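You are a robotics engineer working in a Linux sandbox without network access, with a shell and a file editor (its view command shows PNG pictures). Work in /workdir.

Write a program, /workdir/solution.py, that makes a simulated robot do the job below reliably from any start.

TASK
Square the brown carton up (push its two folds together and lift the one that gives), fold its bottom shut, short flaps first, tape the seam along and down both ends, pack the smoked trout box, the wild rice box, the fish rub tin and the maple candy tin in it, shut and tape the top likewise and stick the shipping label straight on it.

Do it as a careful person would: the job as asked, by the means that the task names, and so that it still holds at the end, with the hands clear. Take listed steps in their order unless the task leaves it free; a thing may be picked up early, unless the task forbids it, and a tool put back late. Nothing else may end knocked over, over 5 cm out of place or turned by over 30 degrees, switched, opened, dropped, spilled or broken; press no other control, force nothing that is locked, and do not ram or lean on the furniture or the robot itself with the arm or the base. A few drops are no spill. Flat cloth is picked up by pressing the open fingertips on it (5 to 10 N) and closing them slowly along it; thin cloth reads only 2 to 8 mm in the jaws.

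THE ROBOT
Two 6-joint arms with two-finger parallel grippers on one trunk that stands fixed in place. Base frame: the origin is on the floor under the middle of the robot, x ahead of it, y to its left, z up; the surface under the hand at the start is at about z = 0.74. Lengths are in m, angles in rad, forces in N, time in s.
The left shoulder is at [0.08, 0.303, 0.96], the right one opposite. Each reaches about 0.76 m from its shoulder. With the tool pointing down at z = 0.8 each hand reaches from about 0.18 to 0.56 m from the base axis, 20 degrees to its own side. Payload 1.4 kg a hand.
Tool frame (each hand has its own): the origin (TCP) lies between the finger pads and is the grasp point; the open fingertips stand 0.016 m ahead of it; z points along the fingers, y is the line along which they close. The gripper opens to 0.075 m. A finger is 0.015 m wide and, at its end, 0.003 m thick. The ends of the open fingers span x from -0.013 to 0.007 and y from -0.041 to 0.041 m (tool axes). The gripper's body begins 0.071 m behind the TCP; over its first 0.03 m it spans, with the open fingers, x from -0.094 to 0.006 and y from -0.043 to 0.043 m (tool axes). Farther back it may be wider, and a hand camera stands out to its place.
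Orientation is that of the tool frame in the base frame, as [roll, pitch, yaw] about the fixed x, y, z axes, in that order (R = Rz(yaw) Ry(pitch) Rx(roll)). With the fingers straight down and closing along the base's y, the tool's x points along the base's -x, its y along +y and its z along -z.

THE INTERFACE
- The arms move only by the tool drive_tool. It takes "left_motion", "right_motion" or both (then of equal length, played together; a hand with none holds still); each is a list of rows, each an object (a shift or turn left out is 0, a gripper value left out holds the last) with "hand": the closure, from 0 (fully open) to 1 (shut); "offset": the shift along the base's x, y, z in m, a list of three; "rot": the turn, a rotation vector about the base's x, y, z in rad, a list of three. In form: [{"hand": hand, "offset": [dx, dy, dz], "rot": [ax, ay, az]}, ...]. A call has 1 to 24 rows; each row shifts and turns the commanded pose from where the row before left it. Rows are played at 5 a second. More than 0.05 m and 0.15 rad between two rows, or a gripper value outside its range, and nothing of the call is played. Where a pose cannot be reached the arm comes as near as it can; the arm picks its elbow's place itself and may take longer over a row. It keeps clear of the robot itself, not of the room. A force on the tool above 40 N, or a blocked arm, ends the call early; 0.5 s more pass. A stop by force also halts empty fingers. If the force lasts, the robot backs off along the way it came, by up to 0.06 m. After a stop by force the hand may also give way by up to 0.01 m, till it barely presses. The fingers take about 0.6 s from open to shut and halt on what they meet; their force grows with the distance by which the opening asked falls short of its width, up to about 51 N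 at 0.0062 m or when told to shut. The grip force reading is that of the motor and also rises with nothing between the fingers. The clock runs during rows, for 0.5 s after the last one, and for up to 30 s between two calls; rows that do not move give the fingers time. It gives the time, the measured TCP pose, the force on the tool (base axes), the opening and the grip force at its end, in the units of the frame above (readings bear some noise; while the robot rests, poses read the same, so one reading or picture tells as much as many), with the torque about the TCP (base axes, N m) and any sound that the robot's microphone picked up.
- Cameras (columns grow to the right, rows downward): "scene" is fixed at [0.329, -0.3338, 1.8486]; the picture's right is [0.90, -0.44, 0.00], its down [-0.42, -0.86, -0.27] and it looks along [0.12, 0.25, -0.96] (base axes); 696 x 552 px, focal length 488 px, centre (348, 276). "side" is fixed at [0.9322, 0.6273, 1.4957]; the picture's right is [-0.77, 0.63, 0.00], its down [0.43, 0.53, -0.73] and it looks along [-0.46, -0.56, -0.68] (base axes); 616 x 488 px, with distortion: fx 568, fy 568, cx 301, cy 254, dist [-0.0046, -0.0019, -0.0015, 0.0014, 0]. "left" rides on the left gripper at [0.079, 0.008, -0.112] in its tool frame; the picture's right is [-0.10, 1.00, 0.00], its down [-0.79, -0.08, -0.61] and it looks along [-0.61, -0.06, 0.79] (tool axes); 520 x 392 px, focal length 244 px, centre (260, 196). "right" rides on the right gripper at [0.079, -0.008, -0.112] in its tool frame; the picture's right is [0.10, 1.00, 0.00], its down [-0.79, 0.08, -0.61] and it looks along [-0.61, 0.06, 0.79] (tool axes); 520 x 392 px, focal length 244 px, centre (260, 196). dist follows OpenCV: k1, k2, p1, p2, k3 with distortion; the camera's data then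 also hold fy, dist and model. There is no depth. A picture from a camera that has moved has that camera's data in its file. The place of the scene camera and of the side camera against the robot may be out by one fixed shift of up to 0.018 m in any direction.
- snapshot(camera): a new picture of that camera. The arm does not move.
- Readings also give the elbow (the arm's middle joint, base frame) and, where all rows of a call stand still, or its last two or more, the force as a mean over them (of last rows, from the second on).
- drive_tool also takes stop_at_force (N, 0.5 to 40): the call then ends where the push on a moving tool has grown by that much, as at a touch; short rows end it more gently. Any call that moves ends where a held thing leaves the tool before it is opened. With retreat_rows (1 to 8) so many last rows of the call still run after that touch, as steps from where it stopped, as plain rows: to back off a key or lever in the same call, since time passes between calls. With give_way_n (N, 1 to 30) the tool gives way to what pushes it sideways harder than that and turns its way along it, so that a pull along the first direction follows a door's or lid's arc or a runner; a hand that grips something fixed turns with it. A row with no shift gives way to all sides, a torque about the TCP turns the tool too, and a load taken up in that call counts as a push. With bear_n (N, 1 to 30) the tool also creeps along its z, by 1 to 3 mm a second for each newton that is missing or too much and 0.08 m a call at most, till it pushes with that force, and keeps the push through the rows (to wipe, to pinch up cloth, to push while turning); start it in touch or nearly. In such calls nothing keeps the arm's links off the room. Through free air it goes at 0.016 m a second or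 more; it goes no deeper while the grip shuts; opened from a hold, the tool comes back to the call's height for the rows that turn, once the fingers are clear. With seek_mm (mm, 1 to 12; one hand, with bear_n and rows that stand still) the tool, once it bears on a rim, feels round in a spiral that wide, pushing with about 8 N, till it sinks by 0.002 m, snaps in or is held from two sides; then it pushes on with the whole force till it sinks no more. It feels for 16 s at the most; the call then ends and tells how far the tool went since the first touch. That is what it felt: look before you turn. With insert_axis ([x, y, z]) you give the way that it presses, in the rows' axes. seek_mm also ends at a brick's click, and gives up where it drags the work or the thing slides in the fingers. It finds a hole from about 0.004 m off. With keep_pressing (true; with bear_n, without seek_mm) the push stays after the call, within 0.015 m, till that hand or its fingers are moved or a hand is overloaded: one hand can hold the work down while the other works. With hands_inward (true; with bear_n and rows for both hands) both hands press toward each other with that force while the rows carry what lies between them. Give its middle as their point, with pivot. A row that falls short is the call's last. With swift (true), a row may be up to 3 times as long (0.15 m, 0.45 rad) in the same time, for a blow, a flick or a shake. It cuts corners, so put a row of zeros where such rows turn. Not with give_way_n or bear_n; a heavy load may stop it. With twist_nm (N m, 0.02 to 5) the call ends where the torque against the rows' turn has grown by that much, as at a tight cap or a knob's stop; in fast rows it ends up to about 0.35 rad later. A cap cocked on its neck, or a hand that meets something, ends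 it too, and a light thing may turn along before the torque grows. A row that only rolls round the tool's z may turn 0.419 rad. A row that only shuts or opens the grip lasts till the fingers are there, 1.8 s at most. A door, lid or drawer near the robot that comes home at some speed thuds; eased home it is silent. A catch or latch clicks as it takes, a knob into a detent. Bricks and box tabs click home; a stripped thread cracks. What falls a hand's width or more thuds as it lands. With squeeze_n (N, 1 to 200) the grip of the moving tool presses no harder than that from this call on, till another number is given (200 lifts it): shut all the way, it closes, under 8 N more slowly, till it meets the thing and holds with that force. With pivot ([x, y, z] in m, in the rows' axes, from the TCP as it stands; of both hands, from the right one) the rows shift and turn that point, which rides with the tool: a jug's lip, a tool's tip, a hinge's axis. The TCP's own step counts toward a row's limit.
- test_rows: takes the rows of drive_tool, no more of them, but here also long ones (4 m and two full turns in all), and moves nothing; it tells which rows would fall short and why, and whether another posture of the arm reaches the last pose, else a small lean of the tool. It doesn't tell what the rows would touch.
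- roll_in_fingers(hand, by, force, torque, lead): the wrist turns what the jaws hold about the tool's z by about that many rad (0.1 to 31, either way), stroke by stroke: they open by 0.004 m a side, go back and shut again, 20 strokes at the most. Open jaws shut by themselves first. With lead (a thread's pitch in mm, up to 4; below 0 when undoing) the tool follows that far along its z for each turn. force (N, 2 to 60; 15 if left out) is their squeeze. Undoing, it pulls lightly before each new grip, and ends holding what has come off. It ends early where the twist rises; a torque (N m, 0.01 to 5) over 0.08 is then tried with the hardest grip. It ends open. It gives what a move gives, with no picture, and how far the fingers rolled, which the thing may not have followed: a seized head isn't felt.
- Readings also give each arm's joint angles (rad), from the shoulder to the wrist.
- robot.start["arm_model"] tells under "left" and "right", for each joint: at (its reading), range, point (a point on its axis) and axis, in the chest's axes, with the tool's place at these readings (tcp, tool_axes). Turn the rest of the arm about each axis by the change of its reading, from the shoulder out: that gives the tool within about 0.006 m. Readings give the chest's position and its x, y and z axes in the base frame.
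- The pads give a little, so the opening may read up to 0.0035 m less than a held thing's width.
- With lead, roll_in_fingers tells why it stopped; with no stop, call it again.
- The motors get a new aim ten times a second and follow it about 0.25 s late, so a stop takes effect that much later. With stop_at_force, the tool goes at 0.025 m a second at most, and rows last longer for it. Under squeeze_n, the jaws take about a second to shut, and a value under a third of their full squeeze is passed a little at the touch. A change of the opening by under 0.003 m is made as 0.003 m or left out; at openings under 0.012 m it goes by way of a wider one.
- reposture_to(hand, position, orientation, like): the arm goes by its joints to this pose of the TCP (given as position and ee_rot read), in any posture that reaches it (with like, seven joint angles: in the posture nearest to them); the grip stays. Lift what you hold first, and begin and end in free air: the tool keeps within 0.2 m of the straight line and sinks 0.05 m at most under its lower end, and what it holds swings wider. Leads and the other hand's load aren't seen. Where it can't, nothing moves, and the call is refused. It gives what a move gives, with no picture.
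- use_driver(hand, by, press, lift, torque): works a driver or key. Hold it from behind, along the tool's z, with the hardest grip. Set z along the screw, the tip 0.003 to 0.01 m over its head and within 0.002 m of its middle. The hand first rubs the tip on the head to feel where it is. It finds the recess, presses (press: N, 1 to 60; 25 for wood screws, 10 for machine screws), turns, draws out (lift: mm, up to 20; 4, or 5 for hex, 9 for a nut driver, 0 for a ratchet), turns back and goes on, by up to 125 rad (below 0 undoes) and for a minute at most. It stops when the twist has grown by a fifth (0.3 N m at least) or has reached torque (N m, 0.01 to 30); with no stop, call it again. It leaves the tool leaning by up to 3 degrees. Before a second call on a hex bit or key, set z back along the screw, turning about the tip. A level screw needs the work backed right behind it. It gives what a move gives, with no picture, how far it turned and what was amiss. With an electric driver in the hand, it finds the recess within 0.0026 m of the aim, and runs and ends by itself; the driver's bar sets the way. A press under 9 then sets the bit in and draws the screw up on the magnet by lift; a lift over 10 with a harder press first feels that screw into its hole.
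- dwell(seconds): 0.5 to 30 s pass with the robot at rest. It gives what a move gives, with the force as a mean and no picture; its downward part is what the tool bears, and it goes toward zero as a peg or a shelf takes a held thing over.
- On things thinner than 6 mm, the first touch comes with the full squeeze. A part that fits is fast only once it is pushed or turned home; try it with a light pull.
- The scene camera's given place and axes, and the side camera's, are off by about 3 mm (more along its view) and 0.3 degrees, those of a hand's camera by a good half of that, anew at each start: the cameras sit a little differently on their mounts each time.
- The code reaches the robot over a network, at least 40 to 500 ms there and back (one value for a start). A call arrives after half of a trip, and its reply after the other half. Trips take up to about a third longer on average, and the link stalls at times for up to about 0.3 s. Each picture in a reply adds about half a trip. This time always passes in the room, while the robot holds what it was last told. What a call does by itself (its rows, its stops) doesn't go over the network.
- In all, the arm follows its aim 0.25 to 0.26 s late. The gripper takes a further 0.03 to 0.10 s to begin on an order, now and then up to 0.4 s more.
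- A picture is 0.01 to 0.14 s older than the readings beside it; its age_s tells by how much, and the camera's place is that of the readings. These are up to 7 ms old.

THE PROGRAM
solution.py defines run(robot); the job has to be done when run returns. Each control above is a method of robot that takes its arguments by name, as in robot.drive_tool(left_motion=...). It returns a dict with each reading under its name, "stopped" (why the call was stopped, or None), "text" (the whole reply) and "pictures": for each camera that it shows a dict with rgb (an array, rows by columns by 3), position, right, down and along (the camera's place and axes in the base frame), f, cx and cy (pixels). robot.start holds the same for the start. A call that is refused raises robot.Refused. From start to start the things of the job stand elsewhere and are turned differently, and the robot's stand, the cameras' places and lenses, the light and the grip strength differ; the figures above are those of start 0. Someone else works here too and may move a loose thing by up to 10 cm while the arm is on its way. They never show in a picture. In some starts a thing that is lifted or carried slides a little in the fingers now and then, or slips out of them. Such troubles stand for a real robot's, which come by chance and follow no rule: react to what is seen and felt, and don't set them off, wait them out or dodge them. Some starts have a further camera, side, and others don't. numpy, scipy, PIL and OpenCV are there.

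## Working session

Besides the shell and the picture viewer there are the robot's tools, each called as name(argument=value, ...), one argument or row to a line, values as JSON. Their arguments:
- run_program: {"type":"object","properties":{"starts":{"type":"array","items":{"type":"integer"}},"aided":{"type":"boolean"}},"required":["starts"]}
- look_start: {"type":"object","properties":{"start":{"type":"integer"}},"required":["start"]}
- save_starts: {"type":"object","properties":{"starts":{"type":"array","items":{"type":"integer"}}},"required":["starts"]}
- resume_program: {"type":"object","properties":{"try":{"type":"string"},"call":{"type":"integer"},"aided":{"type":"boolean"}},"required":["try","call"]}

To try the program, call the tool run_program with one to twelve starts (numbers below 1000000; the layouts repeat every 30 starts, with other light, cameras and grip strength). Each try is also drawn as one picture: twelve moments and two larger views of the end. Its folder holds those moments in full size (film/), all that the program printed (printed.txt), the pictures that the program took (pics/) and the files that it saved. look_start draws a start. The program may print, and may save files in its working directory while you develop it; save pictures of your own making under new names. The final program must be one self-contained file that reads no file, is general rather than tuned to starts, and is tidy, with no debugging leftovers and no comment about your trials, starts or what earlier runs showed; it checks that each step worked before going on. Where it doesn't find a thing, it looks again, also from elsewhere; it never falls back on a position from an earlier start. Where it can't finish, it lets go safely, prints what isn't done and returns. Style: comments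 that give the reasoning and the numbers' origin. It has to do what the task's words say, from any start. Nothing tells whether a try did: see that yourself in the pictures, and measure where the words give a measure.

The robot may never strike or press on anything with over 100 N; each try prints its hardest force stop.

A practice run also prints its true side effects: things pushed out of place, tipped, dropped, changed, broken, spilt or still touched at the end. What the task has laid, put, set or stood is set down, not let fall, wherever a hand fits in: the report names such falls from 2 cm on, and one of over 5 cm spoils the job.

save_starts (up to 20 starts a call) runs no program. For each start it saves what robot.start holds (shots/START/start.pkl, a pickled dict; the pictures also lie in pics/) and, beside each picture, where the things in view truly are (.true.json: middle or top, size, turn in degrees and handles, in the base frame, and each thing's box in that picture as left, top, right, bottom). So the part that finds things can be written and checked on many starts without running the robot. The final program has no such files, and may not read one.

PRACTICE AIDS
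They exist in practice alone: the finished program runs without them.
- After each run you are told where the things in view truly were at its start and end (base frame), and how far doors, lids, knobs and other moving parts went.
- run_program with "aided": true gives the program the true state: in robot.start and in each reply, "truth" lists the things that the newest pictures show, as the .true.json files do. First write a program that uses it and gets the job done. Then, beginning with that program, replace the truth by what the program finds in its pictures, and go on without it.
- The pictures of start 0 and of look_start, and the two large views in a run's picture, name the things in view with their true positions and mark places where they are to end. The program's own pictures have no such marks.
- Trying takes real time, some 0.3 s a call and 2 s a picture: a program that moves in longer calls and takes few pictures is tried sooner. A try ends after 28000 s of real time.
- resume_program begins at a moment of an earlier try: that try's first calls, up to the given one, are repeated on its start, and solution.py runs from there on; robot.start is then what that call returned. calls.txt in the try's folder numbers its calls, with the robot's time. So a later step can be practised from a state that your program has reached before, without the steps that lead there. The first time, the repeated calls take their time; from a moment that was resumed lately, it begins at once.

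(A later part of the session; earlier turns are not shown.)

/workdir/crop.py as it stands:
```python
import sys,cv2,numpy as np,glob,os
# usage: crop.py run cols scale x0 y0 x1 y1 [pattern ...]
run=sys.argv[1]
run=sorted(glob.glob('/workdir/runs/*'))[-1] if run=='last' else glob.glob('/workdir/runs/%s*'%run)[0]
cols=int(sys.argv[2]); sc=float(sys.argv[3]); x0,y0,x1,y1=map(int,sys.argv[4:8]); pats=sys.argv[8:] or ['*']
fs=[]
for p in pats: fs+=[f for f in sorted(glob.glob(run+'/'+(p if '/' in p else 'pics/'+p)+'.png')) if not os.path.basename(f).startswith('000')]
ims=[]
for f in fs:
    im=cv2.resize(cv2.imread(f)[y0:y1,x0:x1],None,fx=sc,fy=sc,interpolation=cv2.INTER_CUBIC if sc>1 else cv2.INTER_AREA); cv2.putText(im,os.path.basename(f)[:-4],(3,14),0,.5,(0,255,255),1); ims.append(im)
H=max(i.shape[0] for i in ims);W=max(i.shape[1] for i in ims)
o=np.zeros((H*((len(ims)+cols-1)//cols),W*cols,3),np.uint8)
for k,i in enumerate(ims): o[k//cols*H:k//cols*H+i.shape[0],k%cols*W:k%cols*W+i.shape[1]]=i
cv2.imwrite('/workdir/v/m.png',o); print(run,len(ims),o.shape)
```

resume_program(
  try="022_start0",
  call=41,
  aided=true,
)

```text
start 0: the program ran to its end; ended at 86 s after 14 calls; force stops 0; side effects: post carton left bottom is still touched; post carton right bottom is still touched; picture: runs/027_start0/film.png
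truly, at the start (base frame, m): brown carton middle [0.484, 0.089, 0.742], turned -100.0 degrees; smoked trout box middle [0.32, 0.256, 0.754], turned 103.0 degrees; brown carton inside top [0.441, 0.097, 0.823], turned -100.0 degrees; wild rice box middle [0.38, 0.427, 0.758], turned 137.0 degrees; fish rub tin middle [0.491, 0.428, 0.759], turned 173.0 degrees; maple candy tin middle [0.535, 0.306, 0.759], turned -6.0 degrees; shipping label middle [0.385, -0.496, 0.815], turned -65.0 degrees; brown carton back bottom flap middle [0.366, -0.052, 0.751], turned to 0.0 degrees (shut 90.0, open 0.0); brown carton back wall middle [0.456, -0.068, 0.751], turned to 178.0 degrees (shut 90.0, open 0.0); brown carton front bottom flap middle [0.395, 0.105, 0.742], turned to 0.0 degrees (shut 90.0, open 0.0); brown carton left bottom flap middle [0.404, 0.134, 0.748], turned to 0.0 degrees (shut 90.0, open 0.0); brown carton left wall middle [0.49, 0.119, 0.748], turned to 2.0 degrees (shut 90.0, open 0.0); brown carton back top flap middle [0.546, -0.084, 0.751], turned to 0.0 degrees (shut 90.0, open 0.0); brown carton front top flap middle [0.574, 0.073, 0.742], turned to 0.0 degrees (shut 90.0, open 0.0); brown carton left top flap middle [0.576, 0.104, 0.748], turned to 0.0 degrees (shut 90.0, open 0.0); blue tape gun middle [0.51, -0.295, 0.769], turned -8.0 degrees
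truly, at the end (base frame, m): brown carton middle [0.339, 0.029, 0.871], turned -44.0 degrees; smoked trout box middle [0.32, 0.256, 0.754], turned 103.0 degrees; brown carton inside top [0.396, 0.088, 0.916], turned -44.0 degrees; wild rice box middle [0.38, 0.427, 0.758], turned 137.0 degrees; fish rub tin middle [0.491, 0.428, 0.759], turned 173.0 degrees; maple candy tin middle [0.535, 0.306, 0.759], turned -6.0 degrees; shipping label middle [0.385, -0.496, 0.815], turned -65.0 degrees; brown carton left bottom flap middle [0.341, 0.119, 0.959], turned to 4.8 degrees (shut 90.0, open 0.0); brown carton right bottom flap middle [0.498, -0.031, 0.959], turned to 4.9 degrees (shut 90.0, open 0.0); brown carton left wall middle [0.34, 0.122, 0.871], turned to 53.8 degrees (shut 90.0, open 0.0); brown carton right wall middle [0.499, -0.034, 0.871], turned to 53.8 degrees (shut 90.0, open 0.0); brown carton front bottom flap middle [0.339, 0.028, 0.963], turned to -0.9 degrees (shut 90.0, open 0.0); brown carton back bottom flap middle [0.5, 0.059, 0.963], turned to -1.1 degrees (shut 90.0, open 0.0); brown carton back wall middle [0.5, 0.059, 0.871], turned to 126.2 degrees (shut 90.0, open 0.0); brown carton left top flap middle [0.34, 0.122, 0.784], turned to 0.0 degrees (shut 90.0, open 0.0); brown carton right top flap middle [0.499, -0.035, 0.784], turned to -0.0 degrees (shut 90.0, open 0.0)
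truly, parts that move: brown carton back bottom flap turns from 90 (shut) to 0 (open) degrees: 0 at the start, -1.1 to 0 on the way, -1.1 at the end; brown carton back wall turns from 90 (shut) to 0 (open) degrees: 178 at the start, 101.2 to 178 on the way, 126.2 at the end; brown carton front bottom flap turns from 90 (shut) to 0 (open) degrees: 0 at the start, -0.9 to 0 on the way, -0.9 at the end; brown carton left bottom flap turns from 90 (shut) to 0 (open) degrees: 0 at the start, 0 to 5.4 on the way, 4.8 at the end; brown carton left wall turns from 90 (shut) to 0 (open) degrees: 2 at the start, 2 to 78.8 on the way, 53.8 at the end; brown carton back top flap turns from 90 (shut) to 0 (open) degrees: 0 at the start, 0 to 1.1 on the way, 1.1 at the end; brown carton front top flap turns from 90 (shut) to 0 (open) degrees: 0 at the start, 0 to 0 on the way, 0 at the end; brown carton left top flap turns from 90 (shut) to 0 (open) degrees: 0 at the start, 0 to 0 on the way, 0 at the end
```

```bash
cd /workdir; ./last 200 | sed 's/ ax \[[^]]*\]//; s/ w0.0000//g'; python3 crop.py last 5 1.1 190 0 470 310 '*side'
```

```text
/workdir/runs/027_start0
   tube [0.338, 0.057, 0.871] -89.0 90 walls 78.7  B [0.0, -0.4, -0.0, -0.3]  T [0.0, -0.0, 0.1, 1.1]
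[0.4185 0.043  0.9215] 0.7673083150896929
[47 t=78] out | l [0.386 0.192 0.979] e[0 1 0] r[0 0 0] F[2 2 1] | r [ 0.452 -0.104  0.979] e[ 2  1 -1] r[0 0 0] F[ 2  0 -2]
   tube [0.338, 0.057, 0.871] -89.0 90 walls 78.7  B [0.0, -0.4, -0.0, -0.3]  T [0.0, -0.0, 0.1, 1.1]
[48 t=79] 3 | l [0.386 0.174 0.98 ] e[-1  1  0] r[0 0 0] F[3 3 1] | r [ 0.452 -0.087  0.98 ] e[2 0 0] r[0 0 0] F[ 6 -2  1]
   tube [0.34, 0.051, 0.871] -84.0 90 walls 78.8  B [0.9, 0.8, -0.0, -0.3]  T [0.0, -0.0, 0.1, 1.1]
[49 t=80] 8 | l [0.385 0.168 0.98 ] e[-2  0  0] r[0 0 0] F[-1 -1 -1] | r [ 0.452 -0.082  0.98 ] e[2 0 1] r[0 0 0] F[ 4 -1  0]
   tube [0.34, 0.04, 0.871] -76.0 90 walls 78.8  B [1.4, 1.3, -0.0, -0.3]  T [0.0, -0.0, 0.1, 1.1]
[50 t=82] 14 | l [0.384 0.163 0.977] e[-3  1 -2] r[0 1 0] F[1 3 0] | r [ 0.453 -0.076  0.98 ] e[ 3 -1  1] r[0 0 0] F[ 2 -2  0]
   tube [0.342, 0.03, 0.871] -69.0 90 walls 78.7  B [3.9, 3.9, -0.0, -0.3]  T [0.0, -0.0, 0.1, 1.1]
[51 t=83] 20 | l [0.385 0.155 0.978] e[-2  0 -1] r[0 0 0] F[3 2 0] | r [ 0.451 -0.07   0.982] e[ 1 -1  4] r[0 0 0] F[-4 -2 -2]
   tube [0.332, 0.026, 0.871] -59.0 90 walls 69.3  B [5.4, 5.7, -0.0, -0.3]  T [0.0, -0.0, 0.1, 1.1]
[53 t=84] 30 | l [0.383 0.143 0.974] e[-5 -2 -2] r[0 1 0] F[-3  3 -1] | r [ 0.451 -0.057  0.978] e[1 2 1] r[0 0 0] F[ 4 -1  1]
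   tube [0.34, 0.029, 0.871] -44.0 90 walls 54.0  B [4.8, 5.0, -0.9, -1.1]  T [0.0, -0.0, 0.1, 1.1]
/workdir/runs/027_start0 3 (341, 1540, 3)
```

View /workdir/v/m.png

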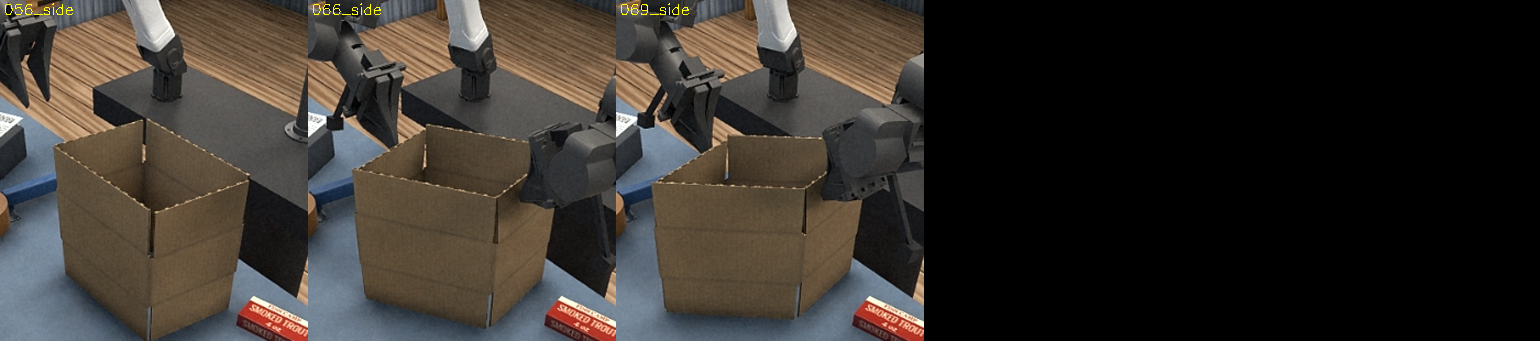

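```bash
cd /workdir; ls
```

```text
__pycache__
cam.py
core.py
crop.py
ident.py
l.txt
last
lay.py
lib.py
mont.py
pics
r.txt
runs
search.py
search2.py
search3.py
shots
solution.py
src
st.py
start0
truth0.pkl
v
```

```bash
cd /workdir; cat lib.py; echo ------; cat core.py; echo -----; cat st.py; echo ----; cat solution.py
```

```text
import numpy as np, cv2, json, os, pickle
from scipy.spatial.transform import Rotation as Rot
np.set_printoptions(precision=4,suppress=True,linewidth=160)
D=np.pi/180
def log(*a):
    with open('log.txt','a') as f: print(*a,file=f)
X,Y,Z=np.eye(3)
def V(*a): return np.array(a,float)
def unit(v): v=np.asarray(v,float); return v/np.linalg.norm(v)
def rot(axis,a): return Rot.from_rotvec(np.asarray(axis,float)*a).as_matrix()
def rvec(R): return Rot.from_matrix(R).as_rotvec()
def frame(z,x=None,y=None):
    z=unit(z)
    if x is not None:
        x=np.asarray(x,float); x=unit(x-z*(x@z)); y=np.cross(z,x)
    else:
        y=np.asarray(y,float); y=unit(y-z*(y@z)); x=np.cross(y,z)
    return np.stack([x,y,z],1)
DOWN=frame(-Z,x=-X)
def down(yaw=0,pitch=0,roll=0):
    """yaw about z; pitch>0 fingers lean forward (away along the yawed x); roll>0 fingers lean to the left"""
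    return rot(Z,yaw*D)@rot(X,roll*D)@rot(Y,-pitch*D)@DOWN
R0=V([0,0,1],[0,1,0],[-1,0,0])
SIDE={'left':1,'right':-1}
LO=V(-2.5,-1.536,-1.536,-1.536,-1.536,-2.059); HI=V(2.5,2.059,1.483,1.536,1.536,2.059)
def canon(h,q):
    s=SIDE[h]; return V(-s*q[0],q[1],q[3]-np.pi/2,q[4],s*(q[5]-np.pi/2),-s*q[6])
def uncanon(h,a):
    s=SIDE[h]; return [-s*a[0],a[1],0.0,a[2]+np.pi/2,a[3],s*a[4]+np.pi/2,-s*a[5]]
def fk(h,a,full=False):
    R=rot(Z,a[0]); S=V(.06,.3*SIDE[h],.96)+R@V(.02,0,0)
    R=R@rot(Y,a[1]); E=S+R@V(0,0,.264)
    R=R@rot(Y,a[2]); F=E+R@V(.245,0,.06)
    R=R@rot(Y,a[3]); W=F+R@V(.074,0,0)
    R=R@rot(Z,a[4])@rot(X,a[5])@R0
    P=W+R@V(.044,0,.1663)
    return (P,R,S,E,F,W) if full else (P,R)
def wrap(a): return (a+np.pi)%(2*np.pi)-np.pi
def ik(h,P,R):
    """returns canonical joints, margin (rad; <0 = out of range)"""
    W=P-R@V(.044,0,.1663)-V(.06,.3*SIDE[h],.96)
    a1=np.arctan2(W[1],W[0]); M=rot(Z,-a1)@R@R0.T
    a5=np.arcsin(np.clip(M[1,0],-1,1)); p=np.arctan2(-M[2,0],M[0,0]); a6=np.arctan2(-M[1,2],M[1,1])
    r=np.hypot(W[0],W[1])-.02-.074*np.cos(p); z=W[2]+.074*np.sin(p)
    l1,l2=.264,np.hypot(.245,.06); d=np.hypot(r,z)
    c=(d*d-l1*l1-l2*l2)/(2*l1*l2); e=np.arccos(np.clip(c,-1,1))
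    a2=np.arctan2(r,z)-np.arctan2(l2*np.sin(e),l1+l2*np.cos(e)); a3=e-np.arctan2(.245,.06)
    a=V(a1,a2,a3,wrap(p-a2-a3),a5,a6)
    m=min((a-LO).min(),(HI-a).min(),e-.25 if c<1 else -.25-(c-1))
    return a,m
def project(c,P):
    d=np.asarray(P,float)-c['position']
    z=d@c['along']; x=d@c['right']/z; y=d@c['down']/z
    if 'dist' in c:
        k1,k2,p1,p2,k3=c['dist']; r2=x*x+y*y; k=1+k1*r2+k2*r2*r2+k3*r2**3
        x,y=x*k+2*p1*x*y+p2*(r2+2*x*x), y*k+p1*(r2+2*y*y)+2*p2*x*y
    return np.stack([c['cx']+c['f']*x,c['cy']+c.get('fy',c['f'])*y],-1)
def ray(c,uv):
    uv=np.asarray(uv,float)
    return c['along']+((uv[...,0]-c['cx'])/c['f'])[...,None]*c['right']+((uv[...,1]-c['cy'])/c.get('fy',c['f']))[...,None]*c['down']
def onz(c,uv,z):
    r=ray(c,uv); return c['position']+r*((z-c['position'][2])/r[...,2])[...,None]
def loadpic(path):
    c=json.load(open(path.replace('.png','.json')))
    c={k:(np.array(v) if isinstance(v,list) else v) for k,v in c.items()}
    c['rgb']=cv2.imread(path)[:,:,::-1].copy()
    return c
class Bot:
    def __init__(s,robot,state=None):
        s.robot=robot; s.r=robot.start; s.truth={}; s.n=0
        s.cmd={h:s.pose(h) for h in SIDE}; s.note(robot.start)
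        if state:
            st=pickle.load(open(state,'rb')); s.cmd=st['cmd']; s.n=st['n']; s.mem=st.get('mem',{})
        else: s.mem={}
    def save(s,name=None):
        pickle.dump({'cmd':s.cmd,'n':s.n,'mem':s.mem,'truth':s.truth,'r':{k:v for k,v in s.r.items() if k.startswith(('left','right','time'))}},open(name or 'state_%03d.pkl'%s.n,'wb'))
    def note(s,r):
        for t in r.get('truth',[]): s.truth[t['name'].replace('brown carton ','')]=t
    def pose(s,h): return V(*s.r[h+'_position']),Rot.from_euler('xyz',s.r[h+'_ee_rot']).as_matrix()
    def force(s,h): return V(*s.r[h+'_contact_force'])
    def width(s,h): return s.r[h+'_grip_width']
    def call(s,name,**k):
        r=getattr(s.robot,name)(**k); s.n+=1; s.note(r)
        if 'time' in r: s.r=r
        return r
    def snap(s,cam):
        r=s.call('snapshot',camera=cam); s.save(); return r['pictures'][cam]
    def play(s,paths,**k):
        """paths: {hand:[(P,R,grip or None),...]} of equal length, one entry a row"""
        n=len(next(iter(paths.values())))
        for h,p in paths.items():
            w=min((ik(h,P,R)[1],i) for i,(P,R,g) in enumerate(p))
            if w[0]<0: log('  !ik',h,w,ik(h,*p[w[1]][:2])[0])
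        for i0 in range(0,n,24):
            args={}
            for h,p in paths.items():
                rows=[];P0,Q0=s.cmd[h]
                for P,R,g in p[i0:i0+24]:
                    row={'offset':[float(v) for v in P-P0],'rot':[float(v) for v in rvec(R@Q0.T)]}
                    if g is not None: row['hand']=float(g)
                    rows.append(row);P0,Q0=P,R
                s.cmd[h]=(P0,Q0); args[h+'_motion']=rows
            r=s.call('drive_tool',**args,**k)
            extra=[l for l in r['text'].split('\n') if not l.startswith(('time','left_','right_','chest','stops so far','left joints','right joints'))]
            if extra: log('  >>',extra)
            if r['stopped'] or 'out of reach' in r['text']:
                log('  STOP',r['stopped'])
                for h in paths: s.cmd[h]=s.pose(h)
                s.save(); return r['stopped'] or 'short'
            s.save()
    def go(s,left=None,right=None,step=.04,turn=.14,**k):
        """each of left/right: list of waypoints (P,R,grip); None keeps; both advance together"""
        W={h:(w if isinstance(w,list) else [w]) for h,w in (('left',left),('right',right)) if w is not None}
        cur={h:s.cmd[h] for h in W}; paths={h:[] for h in W}
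        for i in range(max(map(len,W.values()))):
            nxt={};n=1
            for h,w in W.items():
                e=tuple(w[i] if i<len(w) and w[i] is not None else ())+(None,)*3
                P=cur[h][0] if e[0] is None else np.asarray(e[0],float); R=cur[h][1] if e[1] is None else e[1]
                nxt[h]=(P,R,e[2]); n=max(n,int(np.ceil(np.linalg.norm(P-cur[h][0])/step-1e-6)),int(np.ceil(np.linalg.norm(rvec(R@cur[h][1].T))/turn-1e-6)))
            for h,(P,R,g) in nxt.items():
                P0,Q0=cur[h]; w=rvec(R@Q0.T)
                paths[h]+=[(P0+(P-P0)*j/n,rot(w,j/n)@Q0,g) for j in range(1,n+1)]; cur[h]=(P,R)
        return s.play(paths,**k)
    def show(s,tag='',hands=('left','right')):
        o='[%d t=%.0f] %s'%(s.n,s.r['time'],tag)
        for h in hands:
            P,R=s.pose(h); o+=' | %s %s e%s r%s F%s w%.4f'%(h[0],P.round(3),((P-s.cmd[h][0])*1000).round().astype(int),(rvec(R@s.cmd[h][1].T)/D).round().astype(int),s.force(h).round().astype(int),s.width(h))
        log(o)
    def carton(s):
        t=s.truth; c=t.get('brown carton')
        o='   carton %s yaw %s tilt %s z%s'%(c['centre'],c['yaw'],c['tilt'],c['foot_top_z']) if c else ''
        o+=' walls '+' '.join('%s%s'%(w[0],t.get(w+' wall',{}).get('now')) for w in ('left','back','right'))
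        for e in ('bottom','top'): o+=' %s '%e+' '.join('%s%s'%(w[0],t.get('%s %s flap'%(w,e),{}).get('now')) for w in ('left','right','front','back'))
        log(o)
def camat(h,C,target,up):
    """tool pose that puts the hand camera at C looking at target, picture's down opposite to up"""
    s=SIDE[h]; Rc=np.stack([V(-.10*s,1,0),V(-.79,-.08*s,-.61),V(-.61,-.06*s,.79)],1); Rc=frame(Rc[:,2],x=Rc[:,0])
    R=frame(np.asarray(target)-C,y=-np.asarray(up,float))@Rc.T
    return C-R@V(.079,.008*s,-.112),R
def clampR(h,p,lean=55):
    s=SIDE[h]; u=V(np.cos(p*D),0,-np.sin(p*D)); z=-s*Y*np.sin(lean*D)+u*np.cos(lean*D)
    return frame(z,x=s*Y)
def clamp(c,p,half,g=0,lean=55):
    o={}
    for h,s in SIDE.items():
        R=clampR(h,p,lean); o[h]=(c+s*Y*half-R@V(-.013,0,.016),R,g)
    return o
def both(ws): return {h:[w[h] for w in ws] for h in SIDE}

ROLLER=V(.226,-.040,0)
def gunR(m,th):
    th=th*D; xg=-(np.cos(th)*m+np.sin(th)*Z); yg=np.cos(th)*Z-np.sin(th)*m
    return np.stack([xg,yg,np.cross(xg,yg)],1)
def hv(a): return V(np.cos(a*D),np.sin(a*D),0)
def settle(b,n=2,gain=1.,tol=.002,**want):
    """want: hand=(P,R): shift the command till the reading is there"""
    for i in range(n):
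        w={}
        for h,(P,R) in want.items():
            p,r=b.pose(h); e=P-p; a=rvec(R@r.T)
            if np.linalg.norm(e)>tol or np.linalg.norm(a)>.025: w[h]=(b.cmd[h][0]+gain*e,rot(a,gain)@b.cmd[h][1])
        if not w: return
        b.go(**w)
def others(b,skip=('flap','wall','carton','box','tin','inside')):
    for k,t in b.truth.items():
        if not any(w in k for w in skip): log('    ',{a:v for a,v in t.items() if a not in('box',)})
def jac(h,a):
    P,R=fk(h,a); J=np.zeros((6,6))
    for i in range(6):
        p,r=fk(h,a+1e-5*np.eye(6)[i]); J[:,i]=np.r_[p-P,rvec(r@R.T)]/1e-5
    return J
------
from lib import *
KP=V(80,80,80,10,10,10); FR=V(.0045,.009,.008,.008,.009,.007)
class Hand:
    def __init__(s,name,pose):
        s.name=name; s.P,s.R=pose; s.sent=pose; s.push=np.zeros(3); s.at=V(0,0,.012); s.carry=(0,np.zeros(3)); s.lash=np.zeros(6); s.trim=np.zeros(6)
        s.q=ik(name,*pose)[0]
    def aim(s,P,R,push):
        q,m=ik(s.name,P,R); s.worst=min(s.worst,m)
        s.lash=np.clip(s.lash+(q-s.q)/.002,-1,1); s.q=q; s.P,s.R,s.push=P,R,push
        w,com=s.carry
        W=np.r_[push+w*Z,np.cross(R@s.at,push)+np.cross(R@com,w*Z)]
        c=q+jac(s.name,q).T@W/KP+FR*s.lash+s.trim
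        return fk(s.name,np.clip(c,LO+.005,HI-.005))
class Rig(Bot):
    def __init__(s,robot,state=None):
        Bot.__init__(s,robot,state)
        if 'hands' in s.mem: s.h=s.mem['hands']
        else:
            s.h=s.mem['hands']={h:Hand(h,s.pose(h)) for h in SIDE}
            for h in SIDE: s.h[h].sent=s.cmd[h]
        if state:
            s.truth={**pickle.load(open(state,'rb')).get('truth',{}),**s.truth}
    def move(s,left=None,right=None,step=.03,turn=.11,hold=0,**k):
        """waypoints (P,R,grip,push)"""
        W={h:(w if isinstance(w,list) else [w]) for h,w in (('left',left),('right',right)) if w is not None}
        paths={h:[] for h in W}
        for h in W: s.h[h].worst=9
        for i in range(max(map(len,W.values()))):
            nxt={};n=1
            for h,w in W.items():
                H=s.h[h]; e=tuple(w[i] if i<len(w) and w[i] is not None else ())+(None,)*4
                P=H.P if e[0] is None else np.asarray(e[0],float); R=H.R if e[1] is None else e[1]; F=H.push if e[3] is None else np.asarray(e[3],float)
                nxt[h]=(H.P,H.R,H.push,P,R,F,e[2])
                n=max(n,int(np.ceil(max(np.linalg.norm(P-H.P)/step,np.linalg.norm(rvec(R@H.R.T))/turn,np.linalg.norm(F-H.push)/2)-1e-6)))
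            for h,(P0,R0_,F0,P,R,F,g) in nxt.items():
                w=rvec(R@R0_.T)
                paths[h]+=[s.h[h].aim(P0+(P-P0)*j/n,rot(w,j/n)@R0_,F0+(F-F0)*j/n)+(g,) for j in range(1,n+1)]
        for h in W:
            if s.h[h].worst<0: log('  !! ik',h,s.h[h].worst)
            paths[h]+=paths[h][-1:]*hold
        # split rows that the compensation made too long
        out={h:[] for h in W}; cur={h:s.cmd[h] for h in W}
        for i in range(len(paths[h])):
            n=max(1,*[int(np.ceil(max(np.linalg.norm(paths[h][i][0]-cur[h][0])/.049,np.linalg.norm(rvec(paths[h][i][1]@cur[h][1].T))/.148))) for h in W])
            for h in W:
                P,R,g=paths[h][i]; P0,Q=cur[h]; w=rvec(R@Q.T)
                out[h]+=[(P0+(P-P0)*j/n,rot(w,j/n)@Q,g) for j in range(1,n+1)]; cur[h]=(P,R)
        r=s.play(out,**k)
        if r:
            for h in W: s.here(h)
            s.save()
            if not k.get('stop_at_force'): raise Exception('stopped')
        return r
    def here(s,h):
        H=s.h[h]; H.P,H.R=s.pose(h); H.q=ik(h,H.P,H.R)[0]; H.push=np.zeros(3); H.lash*=0; H.trim*=0
    def settle(s,*hands,n=2,tol=.002):
        for i in range(n):
            w={}
            for h in hands:
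                H=s.h[h]; P,R=s.pose(h)
                if np.linalg.norm(P-H.P)<tol and np.linalg.norm(rvec(R@H.R.T))<.015: continue
                e=H.q-ik(h,P,R)[0]; big=abs(e)>.002
                H.lash=np.where(big,np.sign(e),H.lash); H.trim+=np.where(big,.8*e,0); w[h]=[()]
            if not w: return
            s.move(**w)
    def show(s,tag='',hands=('left','right')):
        o='[%d t=%.0f] %s'%(s.n,s.r['time'],tag)
        for h in hands:
            P,R=s.pose(h); H=s.h[h]; o+=' | %s %s e%s r%s F%s w%.4f'%(h[0],P.round(3),((P-H.P)*1000).round().astype(int),(rvec(R@H.R.T)/D).round().astype(int),s.force(h).round().astype(int),s.width(h))
        log(o)
def tipat(p,R,tip=(-.003,0,.016)): return p-R@V(*tip)
-----
from core import *
TZ=.74
O=np.zeros(3)
TIP=V(.002,0,.016)
def park(b):
    b.move(left=[(V(.30,.36,.97),down(10,10),None,O)],right=[(V(.30,-.36,.97),down(-10,10),None,O)],step=.045,turn=.14)
def look(b):
    b.snap('scene'); b.snap('side')
def cpose(b):
    c=b.truth['brown carton']; return V(*c['centre'][:2],TZ),c['yaw']+90
def square(b,o,h):
    H=rot(Z,h*D); a=H@Y
    RL=H@down(10,8,-32); RR=H@down(-10,8,25); fl=-Z*2
    for w in (.015,.010,.020):
        g=1-w/.075; tip=V(.002,w/2+.003,.016); z0=(w+.006)*np.sin(25*D)
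        def L(d,z,F): return (tipat(o+a*(.113+d)+Z*z,RL,TIP),RL,1,F)
        def Rr(phi,r,F,dz=0): return (tipat(o-a*(.11+r*np.cos(phi*D))+Z*(z0+r*np.sin(phi*D)+dz),RR,tip),RR,g,F)
        b.move(left=[L(.012,.06,O),L(.012,.02,O)],right=[Rr(0,.173,O,.06),Rr(0,.173,O,.02)]); b.settle('left','right')
        b.move(left=[L(.012,0,fl),L(0,0,fl),L(0,0,fl-a*6)],right=[Rr(0,.173,fl),Rr(0,.161,fl),Rr(0,.161,a*6+fl)],step=.008); b.show('push')
        for phi,r,N in ((6,.161,8),(7,.161,13),(7,.161,20),(15,.161,9),(35,.161,7)):
            b.move(left=[L(0,0,fl-a*N)],right=[Rr(phi,r,a*N+Z*(.6+.06*N))],step=.01); b.show(phi); b.carton()
        if b.truth['left wall']['now']>15: break
        b.move(left=[L(0,0,fl-a*3),L(0,0,fl),L(.012,.02,O)],right=[Rr(0,.161,a*3),Rr(0,.161,O),Rr(0,.173,O,.02)],step=.015)
        o,h=cpose(b)
    else: raise Exception('not opened')
    for phi,r,N in ((60,.155,5),(80,.15,3.5),(100,.148,3)):
        b.move(left=[L(0,0,fl-a*N)],right=[Rr(phi,r,a*N+Z*.5)],step=.012); b.show(phi); b.carton()
    b.move(right=[Rr(106,.150,a*3-Z*3)],step=.01)
    b.move(left=[L(.012,0,O),L(.06,.06,O),L(.14,.18,O)]); b.show(); b.carton()
    for phi in (120,133):
        b.move(right=[Rr(phi,.155,a*2.5-Z*4)],step=.012); b.show(phi); b.carton()
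    b.move(right=[Rr(phi,.155,a*2.5-Z*4)],hold=3)
    b.move(right=[Rr(120,.158,a*1.5-Z*2),Rr(105,.16,a*1-Z),Rr(90,.16,O),Rr(75,.162,O),Rr(60,.2,O),Rr(60,.24,O)],step=.015); b.show(); b.carton()
def pinchR(h,e,a,flip):
    return rot(Z,h*D)@rot(Y,e*D)@frame(hv(a),y=flip*Z)
def standpath(o,h,goal,hg,a,flip,yo=-.03):
    """list of (P,R)"""
    def at(E,hh,rho,e,back=0):
        H=rot(Z,hh*D); R=pinchR(hh,e,a,flip)
        return (E+H@(rot(Y,rho*D)@V(-.181,yo,.162)+rot(Y,e*D)@V(-.055,0,0))-back*R[:,2],R)
    E0=o+hv(h)*.131; E1=goal-hv(hg)*.08-yo*hv(hg+90)*.5
    pre=[at(E0,h,0,28,.06),at(E0,h,0,28)]
    path=[at(E0+(E1-E0)*f+Z*z,h+(hg-h)*f,rho,e) for f,rho,e,z in ((.1,12,40,0),(.25,25,52,0),(.45,40,66,0),(.7,55,78,.002),(1,68,85,.008),(1,68,85,0),(1,76,85,-.001),(1,84,86,-.001),(1,90,87,-.001))]
    post=[at(E1,hg,90,87,.06)]
    return pre,path,post
def tube(b):
    t=b.truth; c=t['brown carton']
    log('   tube',c['centre'],c['yaw'],c['tilt'],'walls',t['left wall']['now'],'ax',t['left wall']['axis'],' B',[t.get(w+' bottom flap',{}).get('now') for w in ('left','right','front','back')],' T',[t.get(w+' top flap',{}).get('now') for w in ('left','right','front','back')])
def standup(b,o,h,goal,hg):
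    pre,path,post=standpath(o,h,goal,hg,45,-1)
    P,R=pre[0]
    b.move(right=[(b.h['right'].P+Z*.06,None,0),(P+V(0,-.03,.09),R,0),pre[0]]); b.settle('right')
    b.move(right=[pre[1]],step=.015); b.show('at flap'); tube(b); b.snap('side')
    b.move(right=[(None,None,1)]); b.show('pinch'); tube(b)
    for i,p in enumerate(path):
        b.move(right=[p],step=.02,turn=.08); b.show(i,['right']); tube(b)
        if i in (2,4): b.snap('side')
    b.move(right=[(None,None,.5)]); b.move(right=post); tube(b)
def tubepose(b):
    t=b.truth; l,r=V(*t['left wall']['centre']),V(*t['right wall']['centre']); c=(l+r)/2; d=l-r
    return V(c[0],c[1],c[2]+.0505),np.arctan2(d[1],d[0])/D-90
def shortflaps(b,c,h,e=.03):
    H=rot(Z,h*D)
    def at(hand,th,r,F=0,gap=0):
        s=SIDE[hand]; R=H@down(-90*s,np.interp(th,(0,15,70),(65,65,30))); u=-s*H@Y
        n=u*np.cos(th*D)-Z*np.sin(th*D); d=u*np.sin(th*D)+Z*np.cos(th*D)
        return (tipat(c-Z*.004-u*(.11+e*.1)-s*e*H@X+d*r-n*(.004+gap),R,V(-.005,0,.016)),R,1,n*F)
    def two(*ks,**k): b.move(**{hd:[at(hd,*a) for a in ks] for hd in SIDE},**k)
    two((0,.06,0,.06),(0,.06,0,.015),step=.04,turn=.14); b.settle('left','right'); b.show('out'); tube(b)
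    for th in (3,8,14,20,30,45,70,90,110,125,135):
        two((th,.06,min(th,60)*D*.25/.06),step=.012); b.show(th); tube(b)
        if th in(20,70,135): b.snap('side')
        if abs(b.truth['left wall']['now']-90)>22: return
    b.call('dwell',seconds=3); tube(b)
    two((110,.06,1),(90,.06),(60,.06),(30,.09),step=.015); tube(b)
    b.call('dwell',seconds=5); tube(b)
----
import sys; sys.path.insert(0,'/workdir')
from st import *
def run(robot):
  try:
    b=Rig(robot,'/workdir/runs/022_start0/state_041.pkl')
    P=b.h['right'].P
    b.move(right=[(P+V(0,-.04,.045),None),(P+V(-.05,-.2,.05),down(90,55))]); look(b); tube(b)
    c,h=tubepose(b); log(c,h)
    shortflaps(b,c,h); look(b)
  except Exception:
    import traceback; log(traceback.format_exc()[-400:])
```

```bash
cd /workdir; ls -la src pics v | head -60; cat runs/027_start0/log.txt | cut -c1-260; python3 -c "
import json,glob
f=sorted(glob.glob('shots/0/pics/*scene.true.json'))[0]
for t in json.load(open(f)):
    print({k:v for k,v in t.items() if k!='box'})
" | cut -c1-420
```

```text
pics:
total 8
drwxr-xr-x 2 agent agent 4096 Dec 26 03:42 .
drwxr-xr-x 9 agent agent 4096 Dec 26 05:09 ..

src:
total 12
drwxr-xr-x 2 agent agent 4096 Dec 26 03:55 .
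drwxr-xr-x 9 agent agent 4096 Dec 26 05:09 ..
-rw-r--r-- 1 agent agent  754 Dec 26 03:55 kin.py

v:
total 12212
drwxr-xr-x 2 agent agent    4096 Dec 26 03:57 .
drwxr-xr-x 9 agent agent    4096 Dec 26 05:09 ..
-rw-r--r-- 1 agent agent 4040536 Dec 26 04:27 a.png
-rw-r--r-- 1 agent agent 4510325 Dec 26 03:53 b.png
-rw-r--r-- 1 agent agent 3393209 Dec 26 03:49 c.png
-rw-r--r-- 1 agent agent  544690 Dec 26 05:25 m.png
   tube [0.338, 0.057, 0.871] -89.0 90 walls 78.7 ax [0.0, 0.0, 1.0]  B [0.0, -0.4, -0.0, -0.3]  T [0.0, -0.0, 0.1, 1.1]
[0.4185 0.043  0.9215] 0.7673083150896929
[47 t=78] out | l [0.386 0.192 0.979] e[0 1 0] r[0 0 0] F[2 2 1] w0.0000 | r [ 0.452 -0.104  0.979] e[ 2  1 -1] r[0 0 0] F[ 2  0 -2] w0.0000
   tube [0.338, 0.057, 0.871] -89.0 90 walls 78.7 ax [0.0, 0.0, 1.0]  B [0.0, -0.4, -0.0, -0.3]  T [0.0, -0.0, 0.1, 1.1]
[48 t=79] 3 | l [0.386 0.174 0.98 ] e[-1  1  0] r[0 0 0] F[3 3 1] w0.0000 | r [ 0.452 -0.087  0.98 ] e[2 0 0] r[0 0 0] F[ 6 -2  1] w0.0000
   tube [0.34, 0.051, 0.871] -84.0 90 walls 78.8 ax [0.0, 0.0, 1.0]  B [0.9, 0.8, -0.0, -0.3]  T [0.0, -0.0, 0.1, 1.1]
[49 t=80] 8 | l [0.385 0.168 0.98 ] e[-2  0  0] r[0 0 0] F[-1 -1 -1] w0.0000 | r [ 0.452 -0.082  0.98 ] e[2 0 1] r[0 0 0] F[ 4 -1  0] w0.0000
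   tube [0.34, 0.04, 0.871] -76.0 90 walls 78.8 ax [0.0, 0.0, 1.0]  B [1.4, 1.3, -0.0, -0.3]  T [0.0, -0.0, 0.1, 1.1]
[50 t=82] 14 | l [0.384 0.163 0.977] e[-3  1 -2] r[0 1 0] F[1 3 0] w0.0000 | r [ 0.453 -0.076  0.98 ] e[ 3 -1  1] r[0 0 0] F[ 2 -2  0] w0.0000
   tube [0.342, 0.03, 0.871] -69.0 90 walls 78.7 ax [0.0, 0.0, 1.0]  B [3.9, 3.9, -0.0, -0.3]  T [0.0, -0.0, 0.1, 1.1]
[51 t=83] 20 | l [0.385 0.155 0.978] e[-2  0 -1] r[0 0 0] F[3 2 0] w0.0000 | r [ 0.451 -0.07   0.982] e[ 1 -1  4] r[0 0 0] F[-4 -2 -2] w0.0000
   tube [0.332, 0.026, 0.871] -59.0 90 walls 69.3 ax [0.0, 0.0, 1.0]  B [5.4, 5.7, -0.0, -0.3]  T [0.0, -0.0, 0.1, 1.1]
[53 t=84] 30 | l [0.383 0.143 0.974] e[-5 -2 -2] r[0 1 0] F[-3  3 -1] w0.0000 | r [ 0.451 -0.057  0.978] e[1 2 1] r[0 0 0] F[ 4 -1  1] w0.0000
   tube [0.34, 0.029, 0.871] -44.0 90 walls 54.0 ax [0.0, 0.0, 1.0]  B [4.8, 5.0, -0.9, -1.1]  T [0.0, -0.0, 0.1, 1.1]Traceback (most recent call last):
  File "<string>", line 5, in <module>
    print({k:v for k,v in t.items() if k!='box'})
                          ^^^^^^^
AttributeError: 'str' object has no attribute 'items'
```

```bash
cd /workdir; python3 -c "
import json,glob
f=sorted(glob.glob('shots/0/pics/*scene.true.json'))[0]
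j=json.load(open(f))
print(j.keys())
for k,v in j.items():
    if isinstance(v,list):
        for t in v: print({k:v for k,v in t.items() if k!='box'} if isinstance(t,dict) else t)
    else: print(k,v)
" | cut -c1-520
```

```text
dict_keys(['time_s', 'things'])
time_s 0.0
{'name': 'brown carton', 'centre': [0.484, 0.089, 0.742], 'size': [0.22, 0.101, 0.004], 'yaw': -100.0, 'tilt': 0, 'foot_top_z': [0.74, 0.743]}
{'name': 'smoked trout box', 'centre': [0.32, 0.256, 0.754], 'size': [0.12, 0.052, 0.028], 'yaw': 103.0, 'tilt': 0, 'foot_top_z': [0.74, 0.768]}
{'name': 'brown carton inside', 'top': [0.441, 0.097, 0.823], 'size': [0.208, 0.148], 'yaw': -100.0}
{'name': 'wild rice box', 'centre': [0.38, 0.427, 0.758], 'size': [0.1, 0.05, 0.036], 'yaw': 137.0, 'tilt': 0, 'foot_top_z': [0.74, 0.776]}
{'name': 'fish rub tin', 'centre': [0.491, 0.428, 0.759], 'size': [0.053, 0.053, 0.039], 'yaw': 173.0, 'tilt': 0, 'foot_top_z': [0.74, 0.779]}
{'name': 'maple candy tin', 'centre': [0.535, 0.306, 0.759], 'size': [0.053, 0.053, 0.039], 'yaw': -6.0, 'tilt': 0, 'foot_top_z': [0.74, 0.779]}
{'name': 'shipping label', 'centre': [0.385, -0.496, 0.815], 'size': [0.076, 0.114, 0.0], 'yaw': -65.0, 'tilt': 0, 'foot_top_z': [0.814, 0.816]}
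{'name': 'brown carton back bottom flap', 'centre': [0.366, -0.052, 0.751], 'handles': [[0.328, -0.082, 0.751]], 'moves': 'turns', 'axis': [-0.18, -0.98, 0.0], 'pivot': [0.407, -0.059, 0.751], 'now': 0.0, 'shut_open': [90.0, 0.0]}
{'name': 'brown carton back wall', 'centre': [0.456, -0.068, 0.751], 'moves': 'turns', 'axis': [-0.98, 0.18, 0.0], 'pivot': [0.437, -0.176, 0.749], 'now': 178.0, 'shut_open': [90.0, 0.0]}
{'name': 'brown carton front bottom flap', 'centre': [0.395, 0.105, 0.742], 'handles': [[0.369, 0.146, 0.742]], 'moves': 'turns', 'axis': [0.18, 0.98, 0.0], 'pivot': [0.435, 0.098, 0.742], 'now': 0.0, 'shut_open': [90.0, 0.0]}
{'name': 'brown carton left bottom flap', 'centre': [0.404, 0.134, 0.748], 'handles': [[0.367, 0.115, 0.749]], 'moves': 'turns', 'axis': [-0.18, -0.98, 0.03], 'pivot': [0.444, 0.127, 0.748], 'now': 0.0, 'shut_open': [90.0, 0.0]}
{'name': 'brown carton left wall', 'centre': [0.49, 0.119, 0.748], 'moves': 'turns', 'axis': [-0.98, 0.18, 0.0], 'pivot': [0.476, 0.04, 0.749], 'now': 2.0, 'shut_open': [90.0, 0.0]}
{'name': 'brown carton back top flap', 'centre': [0.546, -0.084, 0.751], 'handles': [[0.578, -0.09, 0.751]], 'moves': 'turns', 'axis': [0.18, 0.98, 0.0], 'pivot': [0.506, -0.077, 0.751], 'now': 0.0, 'shut_open': [90.0, 0.0]}
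{'name': 'brown carton front top flap', 'centre': [0.574, 0.073, 0.742], 'handles': [[0.606, 0.068, 0.742]], 'moves': 'turns', 'axis': [-0.18, -0.98, 0.0], 'pivot': [0.534, 0.08, 0.742], 'now': 0.0, 'shut_open': [90.0, 0.0]}
{'name': 'brown carton left top flap', 'centre': [0.576, 0.104, 0.748], 'handles': [[0.608, 0.098, 0.748]], 'moves': 'turns', 'axis': [0.18, 0.98, -0.03], 'pivot': [0.536, 0.111, 0.748], 'now': 0.0, 'shut_open': [90.0, 0.0]}
{'name': 'blue tape gun', 'centre': [0.51, -0.295, 0.769], 'size': [0.307, 0.125, 0.058], 'yaw': -8.0, 'tilt': 0, 'foot_top_z': [0.74, 0.798], 'handles': [[0.415, -0.299, 0.769]]}
```

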